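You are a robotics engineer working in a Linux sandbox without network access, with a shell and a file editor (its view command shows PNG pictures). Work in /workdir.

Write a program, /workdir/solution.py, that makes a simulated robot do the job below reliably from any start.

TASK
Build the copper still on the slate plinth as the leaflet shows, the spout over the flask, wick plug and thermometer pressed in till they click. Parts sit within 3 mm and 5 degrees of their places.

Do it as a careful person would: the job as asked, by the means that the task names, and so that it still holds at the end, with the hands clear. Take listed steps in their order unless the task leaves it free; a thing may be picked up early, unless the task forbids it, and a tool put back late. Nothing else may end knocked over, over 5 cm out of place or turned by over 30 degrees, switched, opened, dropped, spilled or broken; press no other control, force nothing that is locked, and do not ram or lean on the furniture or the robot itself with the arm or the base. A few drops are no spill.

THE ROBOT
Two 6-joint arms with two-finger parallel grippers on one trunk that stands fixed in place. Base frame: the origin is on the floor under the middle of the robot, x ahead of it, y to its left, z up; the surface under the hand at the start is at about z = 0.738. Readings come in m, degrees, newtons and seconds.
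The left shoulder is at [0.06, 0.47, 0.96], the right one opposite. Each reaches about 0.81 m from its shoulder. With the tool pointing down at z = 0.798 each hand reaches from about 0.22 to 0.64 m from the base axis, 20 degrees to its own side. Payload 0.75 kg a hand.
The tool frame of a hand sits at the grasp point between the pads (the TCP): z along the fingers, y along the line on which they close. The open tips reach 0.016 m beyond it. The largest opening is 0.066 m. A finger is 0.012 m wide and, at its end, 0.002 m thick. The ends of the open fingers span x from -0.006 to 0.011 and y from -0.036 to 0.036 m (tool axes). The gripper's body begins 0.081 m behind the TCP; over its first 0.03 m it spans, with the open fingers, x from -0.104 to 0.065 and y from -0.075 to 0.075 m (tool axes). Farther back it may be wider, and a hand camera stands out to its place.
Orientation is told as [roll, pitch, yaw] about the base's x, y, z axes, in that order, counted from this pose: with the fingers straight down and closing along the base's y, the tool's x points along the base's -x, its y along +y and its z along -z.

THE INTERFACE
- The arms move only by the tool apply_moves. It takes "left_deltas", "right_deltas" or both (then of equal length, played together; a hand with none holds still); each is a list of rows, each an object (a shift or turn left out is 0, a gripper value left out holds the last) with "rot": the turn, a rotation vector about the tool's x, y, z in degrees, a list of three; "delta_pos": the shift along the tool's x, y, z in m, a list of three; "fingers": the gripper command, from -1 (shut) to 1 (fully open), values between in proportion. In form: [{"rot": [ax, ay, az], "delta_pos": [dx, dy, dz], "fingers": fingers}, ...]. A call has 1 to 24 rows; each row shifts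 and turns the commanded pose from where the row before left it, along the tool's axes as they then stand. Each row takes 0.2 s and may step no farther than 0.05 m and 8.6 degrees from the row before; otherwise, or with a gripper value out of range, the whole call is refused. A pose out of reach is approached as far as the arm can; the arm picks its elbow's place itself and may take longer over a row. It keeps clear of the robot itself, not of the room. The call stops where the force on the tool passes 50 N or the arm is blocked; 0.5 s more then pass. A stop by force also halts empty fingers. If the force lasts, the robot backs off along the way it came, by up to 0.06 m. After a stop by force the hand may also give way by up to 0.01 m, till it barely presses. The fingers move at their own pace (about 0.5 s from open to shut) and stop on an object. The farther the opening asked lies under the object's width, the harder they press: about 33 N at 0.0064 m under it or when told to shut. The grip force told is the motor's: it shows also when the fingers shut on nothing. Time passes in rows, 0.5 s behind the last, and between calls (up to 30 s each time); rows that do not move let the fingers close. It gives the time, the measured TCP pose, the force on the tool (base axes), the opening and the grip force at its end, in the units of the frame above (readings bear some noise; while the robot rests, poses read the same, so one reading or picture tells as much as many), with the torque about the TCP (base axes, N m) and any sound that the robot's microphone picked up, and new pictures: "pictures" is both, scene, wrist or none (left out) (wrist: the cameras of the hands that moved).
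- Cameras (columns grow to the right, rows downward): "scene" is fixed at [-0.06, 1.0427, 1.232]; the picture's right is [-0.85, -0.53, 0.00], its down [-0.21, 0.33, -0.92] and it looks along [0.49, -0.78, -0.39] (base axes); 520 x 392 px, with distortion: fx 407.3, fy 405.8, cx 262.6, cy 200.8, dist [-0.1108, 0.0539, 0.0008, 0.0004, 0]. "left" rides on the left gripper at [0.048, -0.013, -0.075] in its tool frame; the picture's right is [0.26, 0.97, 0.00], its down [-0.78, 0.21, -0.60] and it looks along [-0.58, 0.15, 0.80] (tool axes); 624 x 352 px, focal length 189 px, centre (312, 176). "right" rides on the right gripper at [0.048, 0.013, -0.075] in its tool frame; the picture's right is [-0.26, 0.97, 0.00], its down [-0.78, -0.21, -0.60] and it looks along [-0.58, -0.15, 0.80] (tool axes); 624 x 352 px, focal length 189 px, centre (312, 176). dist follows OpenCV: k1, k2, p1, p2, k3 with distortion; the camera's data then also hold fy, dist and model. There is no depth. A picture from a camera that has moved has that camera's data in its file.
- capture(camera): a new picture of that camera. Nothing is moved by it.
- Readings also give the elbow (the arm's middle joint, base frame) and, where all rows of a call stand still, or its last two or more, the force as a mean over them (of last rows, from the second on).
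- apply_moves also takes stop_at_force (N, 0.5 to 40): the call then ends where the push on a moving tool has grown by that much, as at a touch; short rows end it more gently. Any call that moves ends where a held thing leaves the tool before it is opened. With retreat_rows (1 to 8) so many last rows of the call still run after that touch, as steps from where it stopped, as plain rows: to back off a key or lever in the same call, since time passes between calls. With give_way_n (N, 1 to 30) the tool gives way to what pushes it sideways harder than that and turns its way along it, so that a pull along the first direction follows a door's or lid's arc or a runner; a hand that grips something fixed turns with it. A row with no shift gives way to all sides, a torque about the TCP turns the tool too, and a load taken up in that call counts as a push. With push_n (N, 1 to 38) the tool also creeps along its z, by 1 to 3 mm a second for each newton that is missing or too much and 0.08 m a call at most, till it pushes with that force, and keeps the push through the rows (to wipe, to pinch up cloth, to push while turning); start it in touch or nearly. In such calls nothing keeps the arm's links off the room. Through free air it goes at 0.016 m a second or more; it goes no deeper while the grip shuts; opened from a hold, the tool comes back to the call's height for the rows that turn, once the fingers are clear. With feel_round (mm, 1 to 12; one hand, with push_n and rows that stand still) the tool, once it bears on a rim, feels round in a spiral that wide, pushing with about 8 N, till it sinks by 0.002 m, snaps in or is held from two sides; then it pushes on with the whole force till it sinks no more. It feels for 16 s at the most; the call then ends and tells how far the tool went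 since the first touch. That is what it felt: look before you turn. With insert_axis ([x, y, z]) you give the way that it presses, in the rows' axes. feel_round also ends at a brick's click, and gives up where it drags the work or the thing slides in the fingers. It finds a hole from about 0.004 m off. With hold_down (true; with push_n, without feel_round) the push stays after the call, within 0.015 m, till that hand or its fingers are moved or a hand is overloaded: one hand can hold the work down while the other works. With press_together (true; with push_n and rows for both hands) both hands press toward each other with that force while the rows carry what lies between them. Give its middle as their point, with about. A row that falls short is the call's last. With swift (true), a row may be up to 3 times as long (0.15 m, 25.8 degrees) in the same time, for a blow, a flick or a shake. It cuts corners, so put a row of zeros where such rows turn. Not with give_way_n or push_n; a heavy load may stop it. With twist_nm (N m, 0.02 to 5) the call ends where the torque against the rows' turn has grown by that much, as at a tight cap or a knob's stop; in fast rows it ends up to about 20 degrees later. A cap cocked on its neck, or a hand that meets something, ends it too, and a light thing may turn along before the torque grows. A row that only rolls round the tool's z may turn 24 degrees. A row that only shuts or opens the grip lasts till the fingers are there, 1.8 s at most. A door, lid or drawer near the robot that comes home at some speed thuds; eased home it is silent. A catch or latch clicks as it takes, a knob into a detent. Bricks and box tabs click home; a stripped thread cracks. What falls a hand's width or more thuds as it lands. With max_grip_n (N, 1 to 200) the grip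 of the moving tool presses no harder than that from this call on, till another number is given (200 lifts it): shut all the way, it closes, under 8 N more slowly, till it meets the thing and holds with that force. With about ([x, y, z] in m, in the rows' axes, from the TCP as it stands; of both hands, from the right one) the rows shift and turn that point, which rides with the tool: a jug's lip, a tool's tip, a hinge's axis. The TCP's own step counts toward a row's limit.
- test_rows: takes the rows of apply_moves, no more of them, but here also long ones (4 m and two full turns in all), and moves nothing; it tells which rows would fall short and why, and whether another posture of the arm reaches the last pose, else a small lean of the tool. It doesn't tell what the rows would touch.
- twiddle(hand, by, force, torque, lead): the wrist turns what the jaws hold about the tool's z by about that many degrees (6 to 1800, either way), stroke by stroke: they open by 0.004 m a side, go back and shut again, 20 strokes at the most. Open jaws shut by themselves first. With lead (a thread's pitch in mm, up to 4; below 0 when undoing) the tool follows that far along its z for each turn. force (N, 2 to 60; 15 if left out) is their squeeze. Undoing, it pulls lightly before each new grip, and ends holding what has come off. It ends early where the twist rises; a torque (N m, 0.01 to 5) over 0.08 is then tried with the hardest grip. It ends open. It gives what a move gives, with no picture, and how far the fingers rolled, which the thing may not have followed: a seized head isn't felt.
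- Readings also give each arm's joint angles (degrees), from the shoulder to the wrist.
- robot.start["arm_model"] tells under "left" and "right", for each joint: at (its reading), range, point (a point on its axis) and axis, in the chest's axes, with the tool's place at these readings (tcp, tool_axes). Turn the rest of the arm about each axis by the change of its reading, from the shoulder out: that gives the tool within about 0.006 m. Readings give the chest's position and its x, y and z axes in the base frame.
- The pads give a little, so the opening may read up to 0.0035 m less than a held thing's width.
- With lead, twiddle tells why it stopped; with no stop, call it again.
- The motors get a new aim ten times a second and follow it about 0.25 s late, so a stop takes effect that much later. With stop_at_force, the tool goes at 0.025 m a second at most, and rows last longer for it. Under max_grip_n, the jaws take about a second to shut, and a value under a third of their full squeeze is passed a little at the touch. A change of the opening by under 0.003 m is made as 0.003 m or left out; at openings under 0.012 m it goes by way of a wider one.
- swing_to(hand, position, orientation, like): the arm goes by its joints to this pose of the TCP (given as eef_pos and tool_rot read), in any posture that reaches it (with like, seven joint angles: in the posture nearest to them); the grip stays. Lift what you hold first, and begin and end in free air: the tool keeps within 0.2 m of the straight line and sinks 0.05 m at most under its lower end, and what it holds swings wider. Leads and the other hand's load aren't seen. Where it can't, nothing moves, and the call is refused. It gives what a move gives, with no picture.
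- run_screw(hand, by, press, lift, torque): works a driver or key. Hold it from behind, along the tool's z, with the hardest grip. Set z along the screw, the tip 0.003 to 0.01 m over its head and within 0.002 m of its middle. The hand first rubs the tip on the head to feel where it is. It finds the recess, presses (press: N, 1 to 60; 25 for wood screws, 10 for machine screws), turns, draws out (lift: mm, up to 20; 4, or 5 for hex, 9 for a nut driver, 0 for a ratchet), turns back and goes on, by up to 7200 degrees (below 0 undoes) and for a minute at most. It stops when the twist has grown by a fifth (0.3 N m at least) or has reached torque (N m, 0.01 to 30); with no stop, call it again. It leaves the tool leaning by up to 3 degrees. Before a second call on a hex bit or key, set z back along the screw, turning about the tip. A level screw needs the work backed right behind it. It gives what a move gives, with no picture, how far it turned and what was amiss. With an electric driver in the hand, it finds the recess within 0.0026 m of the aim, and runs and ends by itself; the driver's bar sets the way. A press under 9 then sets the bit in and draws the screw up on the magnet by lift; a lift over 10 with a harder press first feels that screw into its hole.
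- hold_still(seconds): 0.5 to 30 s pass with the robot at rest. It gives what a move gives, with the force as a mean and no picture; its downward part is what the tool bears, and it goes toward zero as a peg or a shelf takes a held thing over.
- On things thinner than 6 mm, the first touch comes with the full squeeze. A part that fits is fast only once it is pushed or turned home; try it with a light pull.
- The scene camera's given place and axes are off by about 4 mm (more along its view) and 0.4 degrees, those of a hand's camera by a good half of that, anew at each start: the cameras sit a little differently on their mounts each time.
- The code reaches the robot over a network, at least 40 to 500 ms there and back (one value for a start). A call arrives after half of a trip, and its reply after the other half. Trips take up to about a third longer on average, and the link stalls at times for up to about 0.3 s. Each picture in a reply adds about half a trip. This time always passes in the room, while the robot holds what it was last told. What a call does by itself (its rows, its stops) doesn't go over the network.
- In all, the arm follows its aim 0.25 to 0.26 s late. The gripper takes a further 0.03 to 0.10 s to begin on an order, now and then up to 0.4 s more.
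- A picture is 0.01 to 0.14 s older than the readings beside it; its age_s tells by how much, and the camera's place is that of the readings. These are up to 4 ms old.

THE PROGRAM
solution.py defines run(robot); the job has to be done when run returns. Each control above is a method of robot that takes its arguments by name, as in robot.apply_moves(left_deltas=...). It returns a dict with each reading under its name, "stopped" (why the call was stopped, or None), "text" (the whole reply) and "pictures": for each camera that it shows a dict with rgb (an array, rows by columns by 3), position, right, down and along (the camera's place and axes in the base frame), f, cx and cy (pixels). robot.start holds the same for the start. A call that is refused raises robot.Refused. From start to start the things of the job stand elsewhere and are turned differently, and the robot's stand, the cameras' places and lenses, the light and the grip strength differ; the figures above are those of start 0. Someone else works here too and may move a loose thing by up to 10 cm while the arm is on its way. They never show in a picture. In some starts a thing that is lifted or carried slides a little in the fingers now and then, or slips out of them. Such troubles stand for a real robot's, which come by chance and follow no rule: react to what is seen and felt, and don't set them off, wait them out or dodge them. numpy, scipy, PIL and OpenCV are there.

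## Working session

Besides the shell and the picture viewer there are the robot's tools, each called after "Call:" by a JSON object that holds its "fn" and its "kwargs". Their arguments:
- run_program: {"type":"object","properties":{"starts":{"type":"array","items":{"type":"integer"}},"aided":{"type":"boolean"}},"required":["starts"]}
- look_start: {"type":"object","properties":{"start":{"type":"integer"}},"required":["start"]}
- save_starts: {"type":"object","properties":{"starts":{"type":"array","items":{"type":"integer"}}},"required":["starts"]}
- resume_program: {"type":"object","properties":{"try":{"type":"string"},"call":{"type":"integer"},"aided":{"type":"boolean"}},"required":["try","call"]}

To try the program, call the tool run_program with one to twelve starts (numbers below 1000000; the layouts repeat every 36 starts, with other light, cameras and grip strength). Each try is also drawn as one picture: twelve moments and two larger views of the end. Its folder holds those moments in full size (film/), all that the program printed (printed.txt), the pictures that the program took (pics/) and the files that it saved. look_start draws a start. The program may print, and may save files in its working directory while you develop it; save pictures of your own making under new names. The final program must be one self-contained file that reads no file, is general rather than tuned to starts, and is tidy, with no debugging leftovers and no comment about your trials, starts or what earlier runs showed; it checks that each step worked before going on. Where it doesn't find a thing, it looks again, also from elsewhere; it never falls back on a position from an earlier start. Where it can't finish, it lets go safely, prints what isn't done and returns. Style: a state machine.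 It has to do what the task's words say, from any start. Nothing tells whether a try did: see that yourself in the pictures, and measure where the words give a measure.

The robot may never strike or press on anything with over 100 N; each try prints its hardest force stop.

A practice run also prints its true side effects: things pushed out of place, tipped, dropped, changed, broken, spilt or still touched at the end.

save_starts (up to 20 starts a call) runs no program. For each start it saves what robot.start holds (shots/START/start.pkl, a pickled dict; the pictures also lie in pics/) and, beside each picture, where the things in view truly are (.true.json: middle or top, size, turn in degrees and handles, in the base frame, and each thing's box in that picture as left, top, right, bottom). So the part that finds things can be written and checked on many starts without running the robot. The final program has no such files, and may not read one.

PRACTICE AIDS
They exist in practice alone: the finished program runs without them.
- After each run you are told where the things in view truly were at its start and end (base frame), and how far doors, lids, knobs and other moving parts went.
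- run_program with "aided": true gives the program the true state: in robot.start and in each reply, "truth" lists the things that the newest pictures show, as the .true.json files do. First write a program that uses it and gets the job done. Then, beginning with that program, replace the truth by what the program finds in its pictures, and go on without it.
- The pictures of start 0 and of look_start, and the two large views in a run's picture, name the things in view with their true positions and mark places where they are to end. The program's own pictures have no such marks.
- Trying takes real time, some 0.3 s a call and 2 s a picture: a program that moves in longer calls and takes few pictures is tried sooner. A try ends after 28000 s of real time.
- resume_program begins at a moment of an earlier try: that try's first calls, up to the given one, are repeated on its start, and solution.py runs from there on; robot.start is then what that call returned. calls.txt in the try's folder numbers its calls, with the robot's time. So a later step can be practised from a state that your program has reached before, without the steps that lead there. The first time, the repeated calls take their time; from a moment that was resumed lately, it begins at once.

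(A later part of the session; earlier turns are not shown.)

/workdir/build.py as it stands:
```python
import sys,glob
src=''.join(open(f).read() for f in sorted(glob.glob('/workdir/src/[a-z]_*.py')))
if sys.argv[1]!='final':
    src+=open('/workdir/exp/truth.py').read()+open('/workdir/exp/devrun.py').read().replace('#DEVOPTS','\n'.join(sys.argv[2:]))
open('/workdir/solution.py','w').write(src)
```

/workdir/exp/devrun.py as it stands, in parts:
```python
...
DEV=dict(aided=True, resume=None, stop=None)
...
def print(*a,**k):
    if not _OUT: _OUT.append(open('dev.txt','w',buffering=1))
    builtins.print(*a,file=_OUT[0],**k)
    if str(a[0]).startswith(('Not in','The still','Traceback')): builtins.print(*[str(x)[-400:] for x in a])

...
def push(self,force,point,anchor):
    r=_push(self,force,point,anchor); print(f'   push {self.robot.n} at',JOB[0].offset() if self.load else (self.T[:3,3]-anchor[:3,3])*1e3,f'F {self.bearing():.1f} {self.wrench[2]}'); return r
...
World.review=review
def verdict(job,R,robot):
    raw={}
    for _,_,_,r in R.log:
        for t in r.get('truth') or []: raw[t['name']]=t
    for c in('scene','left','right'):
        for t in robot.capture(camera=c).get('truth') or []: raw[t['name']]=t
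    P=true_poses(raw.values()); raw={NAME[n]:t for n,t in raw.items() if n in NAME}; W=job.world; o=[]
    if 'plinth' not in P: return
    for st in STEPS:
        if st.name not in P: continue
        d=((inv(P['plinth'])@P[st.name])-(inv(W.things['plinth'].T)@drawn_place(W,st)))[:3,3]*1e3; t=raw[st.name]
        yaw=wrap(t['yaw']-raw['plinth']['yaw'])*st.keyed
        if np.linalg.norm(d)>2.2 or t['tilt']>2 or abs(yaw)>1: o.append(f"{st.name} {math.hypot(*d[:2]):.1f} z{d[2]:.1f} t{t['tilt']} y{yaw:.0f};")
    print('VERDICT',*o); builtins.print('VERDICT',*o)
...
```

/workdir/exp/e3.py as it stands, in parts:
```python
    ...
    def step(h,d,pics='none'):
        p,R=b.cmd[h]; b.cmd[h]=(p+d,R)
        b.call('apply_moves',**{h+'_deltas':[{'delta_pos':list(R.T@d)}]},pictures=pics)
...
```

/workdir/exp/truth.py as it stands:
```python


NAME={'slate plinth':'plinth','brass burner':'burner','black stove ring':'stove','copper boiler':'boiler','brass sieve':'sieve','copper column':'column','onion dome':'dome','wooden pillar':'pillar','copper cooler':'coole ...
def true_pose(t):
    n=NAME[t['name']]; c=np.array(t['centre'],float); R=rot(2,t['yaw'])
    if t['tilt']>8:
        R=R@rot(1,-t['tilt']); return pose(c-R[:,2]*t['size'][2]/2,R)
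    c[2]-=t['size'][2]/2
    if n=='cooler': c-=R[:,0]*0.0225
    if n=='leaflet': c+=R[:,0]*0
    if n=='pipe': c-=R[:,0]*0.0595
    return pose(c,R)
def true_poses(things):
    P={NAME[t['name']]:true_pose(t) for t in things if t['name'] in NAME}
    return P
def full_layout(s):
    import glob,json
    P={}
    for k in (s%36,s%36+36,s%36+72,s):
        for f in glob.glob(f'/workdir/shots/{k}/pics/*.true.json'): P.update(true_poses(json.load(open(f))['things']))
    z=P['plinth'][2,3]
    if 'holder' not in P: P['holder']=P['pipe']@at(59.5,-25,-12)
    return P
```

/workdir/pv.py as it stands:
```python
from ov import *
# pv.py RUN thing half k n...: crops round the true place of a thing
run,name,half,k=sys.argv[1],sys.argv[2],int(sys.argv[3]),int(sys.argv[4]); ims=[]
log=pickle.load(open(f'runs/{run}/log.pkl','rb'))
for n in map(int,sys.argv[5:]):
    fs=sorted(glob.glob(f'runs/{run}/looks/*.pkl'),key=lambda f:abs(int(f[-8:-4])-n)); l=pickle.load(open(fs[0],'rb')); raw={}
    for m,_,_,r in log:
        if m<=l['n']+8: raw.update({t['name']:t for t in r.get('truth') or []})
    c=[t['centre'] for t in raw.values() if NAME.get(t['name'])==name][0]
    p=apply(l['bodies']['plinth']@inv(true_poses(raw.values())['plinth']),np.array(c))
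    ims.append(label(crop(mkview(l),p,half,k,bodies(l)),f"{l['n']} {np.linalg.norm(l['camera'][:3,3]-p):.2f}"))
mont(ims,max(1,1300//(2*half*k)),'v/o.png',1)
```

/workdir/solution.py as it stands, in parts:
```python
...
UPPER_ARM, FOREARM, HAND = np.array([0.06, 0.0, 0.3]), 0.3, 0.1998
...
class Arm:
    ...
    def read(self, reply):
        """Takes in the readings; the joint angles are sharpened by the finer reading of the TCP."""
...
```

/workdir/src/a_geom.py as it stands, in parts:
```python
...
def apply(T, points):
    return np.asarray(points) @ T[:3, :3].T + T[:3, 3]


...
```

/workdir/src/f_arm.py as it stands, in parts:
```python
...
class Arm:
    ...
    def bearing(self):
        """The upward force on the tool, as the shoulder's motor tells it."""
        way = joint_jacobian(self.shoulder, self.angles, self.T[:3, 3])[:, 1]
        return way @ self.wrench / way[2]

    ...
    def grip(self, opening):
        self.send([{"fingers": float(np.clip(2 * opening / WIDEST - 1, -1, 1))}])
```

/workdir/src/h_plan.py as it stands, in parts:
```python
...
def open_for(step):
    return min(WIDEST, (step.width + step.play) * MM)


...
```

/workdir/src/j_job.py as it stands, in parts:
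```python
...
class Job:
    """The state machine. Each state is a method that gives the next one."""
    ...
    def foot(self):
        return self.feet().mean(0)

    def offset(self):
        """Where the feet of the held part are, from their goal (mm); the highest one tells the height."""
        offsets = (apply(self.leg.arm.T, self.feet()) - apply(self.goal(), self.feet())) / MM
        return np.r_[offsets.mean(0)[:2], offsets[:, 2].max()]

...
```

```bash
cd /workdir && cat tr.py jq.py | head -30; python jq.py 065_start222 l 458 469; python - <<'EOF'
import pickle
log=pickle.load(open('/workdir/runs/065_start222/log.pkl','rb'))
for n,name,k,r in log:
    if 462<=n<=476:
        t=[t for t in r.get('truth') or [] if 'wick' in t['name']]
        print(n,name,r['time_s'],r['left_grip_width'],r['left_finger_force'],r['left_eef_pos'],r['left_tool_rot'],r['left_ft_force'],[(x['centre'],x['tilt']) for x in t], len(k.get('left_deltas',[])))
EOF
python pv.py 065_start222 burner 60 3 455 464 465 469 470
```

```text
import pickle,sys
L=pickle.load(open(f'runs/{sys.argv[1]}/log.pkl','rb')); last=None
for n,name,k,r in L:
    t={x['name']:x for x in r.get('truth') or []}
    w=[v for a,v in t.items() if sys.argv[2] in a]
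    if w and int(sys.argv[3])<=n<=int(sys.argv[4]):
        w=w[0]; s=(w['centre'],w['tilt'])
        if s!=last: print(n,*[round(c*1e3) for c in s[0]],'t',s[1],end=' | ')
        last=s
print()
# jq.py RUN l|r from to [step]
from jt import *
np.set_printoptions(precision=1)
run,h,a,b=sys.argv[1],sys.argv[2],int(sys.argv[3]),int(sys.argv[4]); stp=int(sys.argv[5]) if len(sys.argv)>5 else 1
n0=max(int(f.split('_')[1]) for f in os.listdir(f'runs/{run}/ck') if f.startswith('ck') and int(f.split('_')[1])<a)
L={n:(name,k,r) for n,name,k,r in pickle.load(open(f'runs/{run}/log.pkl','rb'))}
H={'l':'left','r':'right'}[h]
for i,(n,q,d,t) in enumerate(x for x in trace(run,h,n0,b) if x[0]>=a):
    if i%stp==0: print(n,L[n][0][:2],len(L[n][1].get(H+'_deltas',[])),' '.join(f'{x:.1f}' for x in q),'| lead',' '.join(f'{x:.1f}' for x in d),'| Nm',' '.join(f'{x:.1f}' for x in t[[1,2,4]]))
458 ap 2 -55.8 49.5 84.6 89.3 54.7 -129.7 | lead 0.0 -2.1 -0.5 0.3 0.2 -0.1 | Nm 1.5 0.3 -0.7
459 ap 3 -55.8 49.8 84.7 89.6 54.7 -130.2 | lead 0.1 -0.4 -0.6 -0.0 0.1 0.4 | Nm -0.7 -0.0 0.2
460 ap 1 -55.8 50.0 84.7 89.7 54.8 -130.1 | lead 0.1 -0.4 -0.6 -0.1 0.1 0.3 | Nm -1.7 -0.4 0.5
461 ap 1 -55.8 50.1 84.5 89.5 54.7 -129.7 | lead 0.1 -0.2 -0.5 0.1 0.1 -0.1 | Nm -2.4 0.0 1.3
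462 ap 1 -55.8 50.2 84.5 89.5 54.7 -129.7 | lead 0.1 -0.1 -0.4 0.1 0.1 -0.1 | Nm -3.0 -0.3 1.3
463 ap 1 -55.8 50.3 84.4 89.6 54.7 -129.7 | lead 0.1 0.1 -0.4 -0.0 0.1 -0.1 | Nm -3.8 -1.1 1.2
464 ap 1 -55.8 50.3 84.4 89.7 54.7 -129.7 | lead 0.1 0.1 -0.4 -0.1 0.1 -0.1 | Nm -2.9 -0.3 1.2
466 ap 2 -55.8 50.3 84.4 89.6 54.7 -129.4 | lead 0.1 -1.3 -0.5 0.3 0.1 -0.4 | Nm -0.0 1.0 0.4
467 ap 1 -55.8 50.3 84.4 89.6 54.7 -129.4 | lead 0.1 -1.3 -0.5 0.3 0.1 -0.4 | Nm 0.2 0.9 0.6
468 ap 7 -55.8 45.2 85.5 87.2 54.6 -125.1 | lead 0.0 -2.0 -0.0 0.1 0.2 0.2 | Nm 0.8 -0.8 -1.0
469 ap 1 -55.8 45.2 85.5 87.1 54.7 -125.0 | lead 0.0 -2.0 -0.0 0.2 0.2 0.1 | Nm 1.5 -0.4 -0.9
462 apply_moves 786.4 0.0174 28.3 [0.5114, 0.0957, 0.8127] [-2.3, -65.7, 10.2] [-4.1, 4.5, 6.8] [([0.517, 0.084, 0.808], 2)] 1
463 apply_moves 787.2 0.0174 28.2 [0.5116, 0.0955, 0.8124] [-2.0, -65.8, 9.9] [-2.9, 3.1, 7.9] [([0.517, 0.084, 0.807], 2)] 1
464 apply_moves 788.0 0.0174 28.2 [0.5116, 0.0955, 0.8124] [-2.0, -65.8, 9.9] [-3.6, 4.2, 6.7] [([0.517, 0.084, 0.807], 2)] 1
465 apply_moves 789.2 0.0174 27.9 [0.5116, 0.0955, 0.8124] [-2.0, -65.8, 9.8] [-3.5, 3.7, 7.6] [([0.517, 0.084, 0.807], 2)] 0
466 apply_moves 790.4 0.0174 28.0 [0.5117, 0.0955, 0.8125] [-1.5, -65.8, 9.3] [-3.3, 3.2, 1.3] [([0.517, 0.084, 0.808], 2)] 2
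467 apply_moves 791.4 0.0304 0.1 [0.5117, 0.0955, 0.8125] [-1.5, -65.8, 9.3] [-1.6, 3.4, 0.7] [([0.527, 0.084, 0.805], 54)] 1
468 apply_moves 793.5 0.0304 0.0 [0.5124, 0.0944, 0.8517] [-2.7, -65.9, 10.3] [2.6, -5.1, -2.5] [([0.753, -0.076, 0.757], 90)] 7
469 apply_moves 794.3 0.0304 0.0 [0.5123, 0.0946, 0.8517] [-2.6, -65.9, 10.2] [2.7, -4.7, -3.7] [([0.79, -0.11, 0.757], 90)] 1
470 apply_moves 795.3 0.0304 0.1 [0.5123, 0.0946, 0.8517] [-2.6, -65.9, 10.2] [4.0, -5.2, -2.7] [([0.798, -0.118, 0.757], 90)] 0
471 apply_moves 796.5 0.0304 0.0 [0.5123, 0.0946, 0.8517] [-2.6, -65.9, 10.2] [3.6, -4.5, -3.3] [([0.798, -0.118, 0.757], 90)] 1
472 apply_moves 798.5 0.0304 0.0 [0.5131, 0.0934, 0.8919] [-3.3, -65.9, 10.7] [3.4, -3.6, -3.1] [([0.798, -0.118, 0.757], 90)] 7
473 apply_moves 799.3 0.0304 0.1 [0.5131, 0.0934, 0.8918] [-3.3, -65.9, 10.8] [3.0, -4.2, -2.9] [([0.798, -0.118, 0.757], 90)] 0
474 apply_moves 801.0 0.0304 0.1 [0.5131, 0.0934, 0.8918] [-3.3, -65.9, 10.7] [2.4, -3.5, -3.0] [([0.798, -0.118, 0.757], 90)] 0
475 apply_moves 806.5 0.0304 0.0 [0.5131, 0.0934, 0.8919] [-3.3, -65.9, 10.7] [3.1, -3.4, -2.2] [([0.798, -0.118, 0.757], 90)] 0
476 apply_moves 810.9 0.0304 0.1 [0.5131, 0.0934, 0.8919] [-3.3, -65.9, 10.7] [3.3, -4.0, -2.6] [([0.798, -0.118, 0.757], 90)] 0
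```

```bash
cd /workdir && sed -n 1,55p src/c_parts.py | grep -n -i -A3 -E '"wick"|"burner"|"thermometer"'; cat wp.py; python wp.py wick 50 | cut -c1-200
```

```text
24:    "burner": Shape(Lathe(BRASS, [(0, 0), (21, 0), (21, 18.3), (18.2, 22.8), (9.6, 24), (9.6, 28), (6.9, 28), (5.9, 26.6),
25-                                  (5.9, 16), (0, 16)])),
26-    "flask": Shape(Lathe(GREY, [(0, 0), *curve((20.6, 0), (21.3, 7), (20.8, 15), (16.1, 29), (11.7, 43), (10.9, 52),
27-                                               (12.3, 62)), (0, 62)])),
--
30:    "wick": Shape(Lathe(BRASS, [(0, 0), (3.8, 0), (5.4, 1.2), (5.4, 8.3), (9.55, 8.3), (9.55, 17.4), (8, 18.6), (0, 18.6)]),
31-                  Lathe(WHITE, [(0, 18.6), (3.1, 18.6), (3.1, 26), (0, 26)]), spacing=1.5),
32-    "stove": Shape(hoop(BLACK, 27.1, 30.1, 0, 11.6), hoop(BLACK, 27.2, 30, 44, 58),
33-                   hoop(BLACK, 27.7, 29.4, 11.6, 44, rims=False, limbs=False)),
--
54:    "thermometer": Shape(Lathe(GREY, [(0, 0), (2.9, 0), (2.9, 15), (16, 15), (16, 25), (15.1, 26.7), (0, 26.7)]),
55-                         Lathe(WHITE, [(0, 26), (14, 26), (14, 26.8), (0, 26.8)], rims=False, limbs=False), spacing=2),
import glob,re,sys,numpy as np
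name=sys.argv[1]
for f in sorted(glob.glob('runs/0[2-9]*/dev.txt')):
    L=open(f).read().split('\n'); run=f.split('/')[1]
    if int(run[:3])<int(sys.argv[2]): continue
    cur=None; out=[]
    for l in L:
        w=l.split()
        if not w: continue
        if not l.startswith(' ') and len(w)>2 and w[2]=='call':
            if cur and cur[1]:
                P=np.array(cur[1]); d=np.linalg.norm(P[:,:2],axis=1)
                out.append(f"{cur[0]}(d{d[-1]:.1f} z{P[-1,2]:.1f} F{P[-1,3]:.0f}{' SNAP%.0f'%cur[2] if cur[2] is not None else ''})")
            cur=[{'press':'P','push_home':'H'}[w[0]],[],None] if w[0] in('press','push_home') and w[1]==name else None
        elif w[0]=='push' and cur:
            v=[float(x) for x in re.findall(r'\[([^\]]*)\]',l)[0].split()]; cur[1].append(v+[float(w[-2])])
        elif w[0]=='SOUND' and cur and 'snap' in l and cur[2] is None: cur[2]=cur[1][-1][3] if cur[1] else 0
        elif w[0]=='true' and w[2]==name[:4]:
            v=[[float(x) for x in g.split()] for g in re.findall(r'\[([^\]]*)\]',l)]
            out.append(f"t{v[0][0]:.0f}z{v[1][2]:.0f}")
    if out: print(run,' '.join(out)[:260])
050_start213 P(d3.1 z-0.1 F17) t10z4 P(d2.9 z-1.6 F16) t11z4 H(d2.0 z-1.4 F40) P(d2.4 z2.3 F15) t10z4 H(d3.8 z-3.7 F27 SNAP18) t0z0
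051_start213 H(d0.5 z-3.4 F30 SNAP17) t0z0 H(d0.5 z-2.5 F25) t0z0 H(d0.6 z-2.9 F24) t0z0
052_start213 P(d2.3 z1.6 F15) t7z4 H(d0.5 z-3.3 F23 SNAP19) t0z0
056_start214 P(d1.7 z1.5 F30) t4z2 H(d0.4 z-1.3 F22 SNAP0) t0z0
056_start215 P(d2.8 z1.4 F18) t10z4 H(d2.3 z-3.7 F37 SNAP24) t0z0 H(d1.0 z1.8 F27) t0z0
056_start216 P(d1.9 z1.1 F13) t90z-11
056_start217 P(d1.7 z0.8 F29) t2z2 H(d0.4 z-1.4 F28 SNAP18) t0z0
056_start218 P(d0.7 z0.9 F29) t0z1 H(d0.4 z-0.5 F23 SNAP0) t0z0
057_start216 t5z8 P(d2.4 z2.0 F11) t90z-31
058_start216 t5z8 H(d1.3 z-7.2 F28 SNAP20) t1z0 H(d0.8 z0.4 F25) t0z0
060_start213 t1z9 H(d1.2 z-6.9 F22 SNAP15) t0z0
060_start216 P(d1.1 z6.4 F6) t3z8 H(d1.9 z-7.3 F30 SNAP23) t0z0
060_start219 t1z4 H(d1.1 z-3.8 F24 SNAP0) t0z0
060_start220 t1z6 H(d0.5 z-4.5 F24 SNAP13) t0z0
060_start221 t1z4 H(d0.5 z-4.3 F24 SNAP14) t0z0
061_start235 t1z5 H(d1.0 z-5.0 F25 SNAP5) t0z0
061_start237 P(d0.5 z6.6 F5) t2z6 H(d0.7 z-5.3 F28 SNAP17) t0z0
061_start244 t0z6 H(d0.7 z-4.6 F22 SNAP10) t0z0
061_start248 t1z7 H(d0.6 z-6.8 F27 SNAP18) t0z0
062_start232 P(d0.3 z4.4 F5) t1z5 H(d0.4 z-3.4 F24 SNAP8) t0z0
065_start222 t90z-31
065_start223 P(d0.6 z6.4 F7) t1z8 H(d2.1 z-8.0 F46 SNAP35) t0z0 H(d0.8 z1.9 F24) t0z0 H(d0.2 z2.0 F24) t0z0
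065_start224 t4z5 H(d1.3 z-4.1 F25 SNAP0) t0z0
065_start225 t3z5 H(d0.9 z-5.4 F23 SNAP0) t0z0
065_start226 P(d0.4 z5.2 F8) t3z6 H(d1.3 z-4.9 F29 SNAP0) t0z0
```

View /workdir/v/o.png

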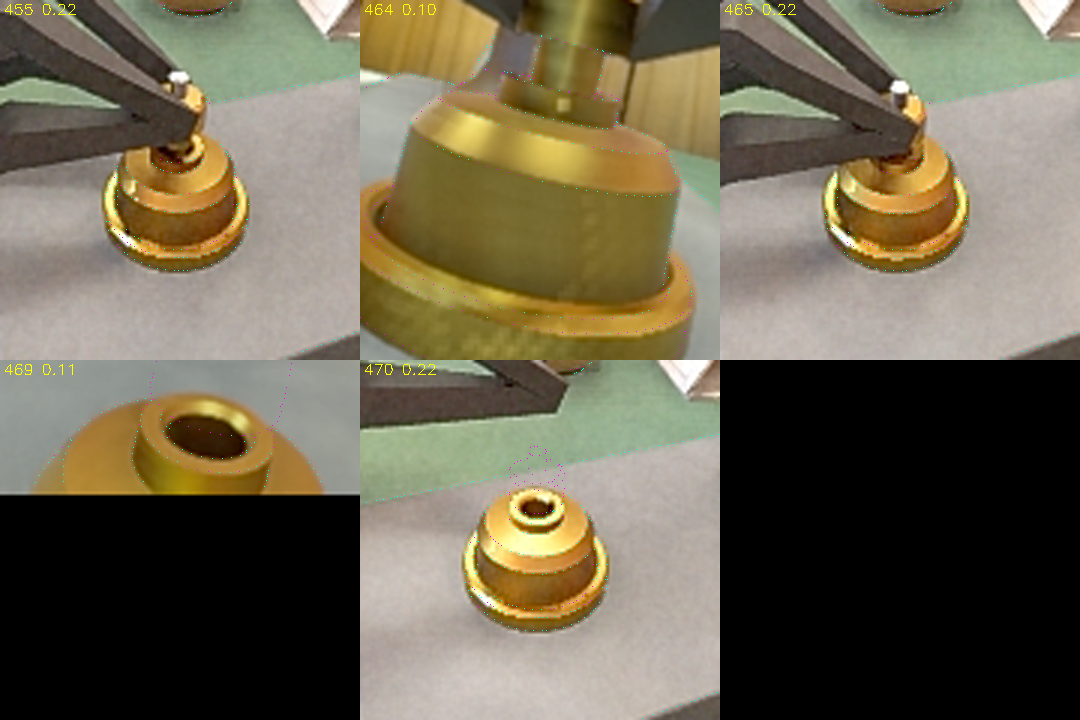

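```bash
cd /workdir && cat > exp/rel.py <<'EOF'
def show(tag,r,h):
    t=[t for t in r.get('truth') or [] if 'wick' in t['name']]
    print(tag,r['time_s'],r[h+'_grip_width'],r[h+'_finger_force'],r[h+'_eef_pos'],r[h+'_ft_force'],[(x['centre'],x['tilt']) for x in t],r['stopped'])
def run(robot):
    h=HAND
    show('start',robot.start,h)
    for tag,rows,opt in SEQ:
        show(tag,robot.apply_moves(**{h+'_deltas':rows},**opt),h)
EOF
cat > mkrel.py <<'EOF'
import pickle,sys
run,n,mode=sys.argv[1],int(sys.argv[2]),sys.argv[3]
L={m:k for m,_,k,r in pickle.load(open(f'runs/{run}/log.pkl','rb'))}
h='left' if 'left_deltas' in L[n+1] else 'right'
relax,op,up=(L[n+i][h+'_deltas'] for i in (1,2,3))
still=[{'delta_pos':[0.,0.,0.]}]
S=[('relax',relax,{})]
if mode!='plain':
    S+=[(f'grip{f}',[{'fingers':-1.0}],{'max_grip_n':float(f)}) for f in mode.split(',')]
S+=[('open',op,{}),('wait',still,{'max_grip_n':200}),('up',up,{})]
open('solution.py','w').write(f'HAND={h!r}\nSEQ={S!r}\n'+open('exp/rel.py').read())
EOF
python mkrel.py 065_start222 465 plain
```

```text
(no output)
```

Call:
{"fn": "resume_program", "kwargs": {"try": "065_start222", "call": 465, "aided": true}}

```text
start 222: the program ran to its end; ended at 794 s after 4 calls; force stops 0; side effects: none; picture: runs/066_start222/film.png
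truly, at the start (base frame, m): slate plinth middle [0.637, 0.095, 0.761], turned -4.0 degrees; brass burner middle [0.362, 0.433, 0.762], turned -60.0 degrees; black stove ring middle [0.351, 0.238, 0.777], turned -129.0 degrees; copper boiler middle [0.534, 0.32, 0.788], turned -14.0 degrees; brass sieve middle [0.318, 0.017, 0.765], turned 101.0 degrees; copper column middle [0.399, 0.126, 0.773], turned 67.0 degrees; onion dome middle [0.326, 0.351, 0.78], turned 104.0 degrees; wooden pillar middle [0.443, -0.188, 0.789], turned 169.0 degrees; copper cooler middle [0.325, -0.193, 0.789], turned -174.0 degrees; cooling coil middle [0.374, -0.362, 0.795], turned 104.0 degrees; receiving flask middle [0.344, -0.276, 0.779], turned -74.0 degrees; swan neck pipe middle [0.663, -0.232, 0.801], turned -74.0 degrees; wick plug middle [0.416, 0.038, 0.757], turned -64.0 degrees; round thermometer middle [0.645, -0.352, 0.761], turned 44.0 degrees; pipe holder middle [0.639, -0.239, 0.781], turned -74.0 degrees; knurled spindle middle [0.411, 0.564, 0.798], turned -86.0 degrees
truly, at the end (base frame, m): slate plinth middle [0.597, 0.112, 0.761], turned 19.0 degrees; brass burner middle [0.517, 0.084, 0.782], turned -169.0 degrees; black stove ring middle [0.351, 0.238, 0.777], turned -129.0 degrees; copper boiler middle [0.534, 0.32, 0.788], turned -14.0 degrees; brass sieve middle [0.318, 0.017, 0.765], turned 101.0 degrees; copper column middle [0.399, 0.126, 0.773], turned 67.0 degrees; onion dome middle [0.326, 0.351, 0.78], turned 104.0 degrees; wooden pillar middle [0.63, 0.124, 0.809], turned -161.0 degrees; copper cooler middle [0.325, -0.193, 0.789], turned -174.0 degrees; cooling coil middle [0.374, -0.362, 0.795], turned 104.0 degrees; receiving flask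 middle [0.699, 0.148, 0.799], turned -46.0 degrees; swan neck pipe middle [0.663, -0.232, 0.801], turned -74.0 degrees; wick plug middle [0.518, 0.084, 0.809], turned 177.0 degrees; round thermometer middle [0.645, -0.352, 0.761], turned 44.0 degrees; pipe holder middle [0.639, -0.239, 0.781], turned -74.0 degrees; leaflet middle [0.698, 0.476, 0.881], turned -85.0 degrees
start 789.2 0.0174 27.7 [0.5119, 0.0959, 0.8125] [-3.2, 3.7, 8.0] [([0.517, 0.084, 0.807], 2)] None
relax 790.2 0.0174 28.3 [0.512, 0.0959, 0.8125] [-1.9, 4.0, 2.6] [([0.517, 0.084, 0.808], 2)] None
open 791.3 0.0304 0.0 [0.512, 0.0959, 0.8125] [-1.8, 2.2, 0.4] [([0.518, 0.084, 0.809], 6)] None
wait 792.1 0.0304 0.0 [0.512, 0.0959, 0.8126] [-1.2, 2.3, 0.1] [([0.518, 0.084, 0.809], 6)] None
up 794.1 0.0304 0.0 [0.5126, 0.0944, 0.8514] [3.4, -4.4, -3.8] [([0.518, 0.084, 0.809], 6)] None
```

```bash
cd /workdir && python mkrel.py 065_start222 465 8,3,1
```

```text
(no output)
```

Call:
{"fn": "resume_program", "kwargs": {"try": "065_start222", "call": 465, "aided": true}}

```text
start 222: the program ran to its end; ended at 798 s after 7 calls; force stops 0; side effects: none; picture: runs/067_start222/film.png
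truly, at the start (base frame, m): slate plinth middle [0.637, 0.095, 0.761], turned -4.0 degrees; brass burner middle [0.362, 0.433, 0.762], turned -60.0 degrees; black stove ring middle [0.351, 0.238, 0.777], turned -129.0 degrees; copper boiler middle [0.534, 0.32, 0.788], turned -14.0 degrees; brass sieve middle [0.318, 0.017, 0.765], turned 101.0 degrees; copper column middle [0.399, 0.126, 0.773], turned 67.0 degrees; onion dome middle [0.326, 0.351, 0.78], turned 104.0 degrees; wooden pillar middle [0.443, -0.188, 0.789], turned 169.0 degrees; copper cooler middle [0.325, -0.193, 0.789], turned -174.0 degrees; cooling coil middle [0.374, -0.362, 0.795], turned 104.0 degrees; receiving flask middle [0.344, -0.276, 0.779], turned -74.0 degrees; swan neck pipe middle [0.663, -0.232, 0.801], turned -74.0 degrees; wick plug middle [0.416, 0.038, 0.757], turned -64.0 degrees; round thermometer middle [0.645, -0.352, 0.761], turned 44.0 degrees; pipe holder middle [0.639, -0.239, 0.781], turned -74.0 degrees; knurled spindle middle [0.411, 0.564, 0.798], turned -86.0 degrees
truly, at the end (base frame, m): slate plinth middle [0.597, 0.112, 0.761], turned 19.0 degrees; brass burner middle [0.517, 0.084, 0.782], turned -169.0 degrees; black stove ring middle [0.351, 0.238, 0.777], turned -129.0 degrees; copper boiler middle [0.534, 0.32, 0.788], turned -14.0 degrees; brass sieve middle [0.318, 0.017, 0.765], turned 101.0 degrees; copper column middle [0.399, 0.126, 0.773], turned 67.0 degrees; onion dome middle [0.326, 0.351, 0.78], turned 104.0 degrees; wooden pillar middle [0.63, 0.124, 0.809], turned -161.0 degrees; copper cooler middle [0.325, -0.193, 0.789], turned -174.0 degrees; cooling coil middle [0.374, -0.362, 0.795], turned 104.0 degrees; receiving flask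 middle [0.699, 0.148, 0.799], turned -46.0 degrees; swan neck pipe middle [0.663, -0.232, 0.801], turned -74.0 degrees; wick plug middle [0.55, -0.026, 0.759], turned 74.0 degrees; round thermometer middle [0.645, -0.352, 0.761], turned 44.0 degrees; pipe holder middle [0.639, -0.239, 0.781], turned -74.0 degrees; leaflet middle [0.698, 0.476, 0.881], turned -85.0 degrees
start 789.2 0.0174 27.7 [0.5119, 0.0959, 0.8125] [-3.2, 3.7, 8.0] [([0.517, 0.084, 0.807], 2)] None
relax 790.2 0.0174 28.4 [0.5119, 0.0959, 0.8125] [-3.4, 2.2, 1.6] [([0.517, 0.084, 0.807], 2)] None
grip8 791.6 0.0179 9.5 [0.5119, 0.0959, 0.8125] [-2.2, 2.6, 2.1] [([0.517, 0.084, 0.807], 2)] None
grip3 792.4 0.0183 4.1 [0.5119, 0.0959, 0.8125] [-2.1, 3.0, 1.0] [([0.517, 0.084, 0.808], 2)] None
grip1 793.7 0.0184 3.2 [0.5119, 0.0959, 0.8126] [-2.3, 3.4, 0.6] [([0.517, 0.084, 0.808], 2)] None
open 794.7 0.0304 0.0 [0.512, 0.0959, 0.8126] [-1.5, 2.0, -0.1] [([0.553, 0.075, 0.78], 88)] None
wait 795.5 0.0304 0.2 [0.512, 0.0959, 0.8126] [-1.7, 1.4, 0.3] [([0.548, 0.038, 0.777], 90)] None
up 797.5 0.0304 0.0 [0.5129, 0.0938, 0.8528] [3.2, -4.1, -3.8] [([0.552, -0.025, 0.759], 61)] None
```

```bash
cd /workdir; grep -l feel_round -r old exp *.py 2>/dev/null | head
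```

```text
(no output)
```

```bash
cd /workdir && cat > exp/x0.py <<'EOF'
def tell(self,tag):
    R=self.world.robot; r=R.log[-1][3] if R.log else R.start; arm=self.leg.arm if self.leg else self.eyes[0]; h=arm.hand
    T={NAME.get(t['name']):t for t in r.get('truth') or []}; w,b=T.get(self.step.name),T.get(self.step.base)
    builtins.print(tag,R.n,f"g{r[h+'_grip_width']*1e3:.1f}",'est',self.offset() if arm.load else '',f'F{arm.bearing():.1f}',r[h+'_ft_force'],'true',w and b and (np.array(w['centre'])-b['centre'])*1e3-[0,0,19],w and w['tilt'],r.get('heard') or '',r['stopped'] or '')
Job.tell=tell
DEV['state']='exp'
EOF
cat > exp/x1.py <<'EOF'
def exp(self):
    arm=self.leg.arm; self.tell('start'); anchor=arm.T
    for i in range(8):
        arm.push(2.0,apply(arm.T,self.foot()),anchor); self.tell('push')
        if arm.snapped: break
    arm.relax(); self.tell('relax')
    arm.grip(open_for(self.step)); self.tell('open')
Job.exp=exp
EOF
sed -i "s/^        verdict(job,R,robot)/        if DEV.get('state')!='exp': verdict(job,R,robot)/" exp/devrun.py
python build.py dev "DEV['resume']='/workdir/runs/065_start222/ck/ck_465_release.pkl'" "$(cat exp/x0.py exp/x1.py)"
```

```text
(no output)
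```

Call:
{"fn": "resume_program", "kwargs": {"try": "065_start222", "call": 465, "aided": true}}

```text
start 222: the program ran to its end; ended at 798 s after 10 calls; force stops 0; side effects: none; picture: runs/068_start222/film.png
truly, at the start (base frame, m): slate plinth middle [0.637, 0.095, 0.761], turned -4.0 degrees; brass burner middle [0.362, 0.433, 0.762], turned -60.0 degrees; black stove ring middle [0.351, 0.238, 0.777], turned -129.0 degrees; copper boiler middle [0.534, 0.32, 0.788], turned -14.0 degrees; brass sieve middle [0.318, 0.017, 0.765], turned 101.0 degrees; copper column middle [0.399, 0.126, 0.773], turned 67.0 degrees; onion dome middle [0.326, 0.351, 0.78], turned 104.0 degrees; wooden pillar middle [0.443, -0.188, 0.789], turned 169.0 degrees; copper cooler middle [0.325, -0.193, 0.789], turned -174.0 degrees; cooling coil middle [0.374, -0.362, 0.795], turned 104.0 degrees; receiving flask middle [0.344, -0.276, 0.779], turned -74.0 degrees; swan neck pipe middle [0.663, -0.232, 0.801], turned -74.0 degrees; wick plug middle [0.416, 0.038, 0.757], turned -64.0 degrees; round thermometer middle [0.645, -0.352, 0.761], turned 44.0 degrees; pipe holder middle [0.639, -0.239, 0.781], turned -74.0 degrees; knurled spindle middle [0.411, 0.564, 0.798], turned -86.0 degrees
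truly, at the end (base frame, m): slate plinth middle [0.597, 0.112, 0.761], turned 19.0 degrees; brass burner middle [0.517, 0.084, 0.782], turned -169.0 degrees; black stove ring middle [0.351, 0.238, 0.777], turned -129.0 degrees; copper boiler middle [0.534, 0.32, 0.788], turned -14.0 degrees; brass sieve middle [0.318, 0.017, 0.765], turned 101.0 degrees; copper column middle [0.399, 0.126, 0.773], turned 67.0 degrees; onion dome middle [0.326, 0.351, 0.78], turned 104.0 degrees; wooden pillar middle [0.63, 0.124, 0.809], turned -161.0 degrees; copper cooler middle [0.325, -0.193, 0.789], turned -174.0 degrees; receiving flask middle [0.699, 0.148, 0.799], turned -46.0 degrees; swan neck pipe middle [0.663, -0.232, 0.801], turned -74.0 degrees; wick plug middle [0.519, 0.083, 0.806], turned 178.0 degrees; round thermometer middle [0.645, -0.352, 0.761], turned 44.0 degrees; pipe holder middle [0.639, -0.239, 0.781], turned -74.0 degrees; leaflet middle [0.698, 0.476, 0.881], turned -85.0 degrees
start 465 g17.4 est [ 1.  -0.2  6.6] F6.3 [-3.2, 3.7, 8.0] true [0. 0. 6.] 2  
push 466 g17.4 est [1.3 0.2 6.6] F7.8 [-3.4, 1.8, 8.6] true [0. 0. 6.] 2  
push 467 g17.4 est [1.5 0.2 6.4] F9.9 [-3.5, 3.2, 11.2] true [0. 0. 6.] 2  
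push 468 g17.4 est [ 1.6 -0.2  6. ] F10.3 [-4.6, 2.4, 11.5] true [0. 0. 6.] 2  
push 469 g17.4 est [ 1.4 -0.1  5.6] F12.5 [-2.2, 1.2, 13.1] true [0. 0. 6.] 2  
push 470 g17.4 est [1.4 0.1 4.6] F13.9 [1.5, -2.4, 13.1] true [1. 0. 5.] 2  
push 471 g17.4 est [1.4 0.  4.6] F14.8 [-0.9, -0.1, 14.9] true [1. 0. 5.] 2  
push 472 g17.4 est [1.4 0.  4.4] F16.8 [0.6, -1.2, 16.4] true [0. 0. 4.] 2  
push 473 g17.4 est [1.4 0.1 4.3] F17.7 [-0.3, -0.8, 17.5] true [0. 0. 4.] 2  
relax 474 g17.4 est [1.2 0.1 4.4] F0.2 [-1.3, 1.4, 0.7] true [0. 0. 4.] 2  
open 475 g30.4 est [1.2 0.1 4.4] F-1.2 [-1.2, 0.7, -0.9] true [ 2. -1.  5.] 9  
Not in place: wick, stove, boiler, sieve, column, dome, cooler, coil, pipe, thermometer
```

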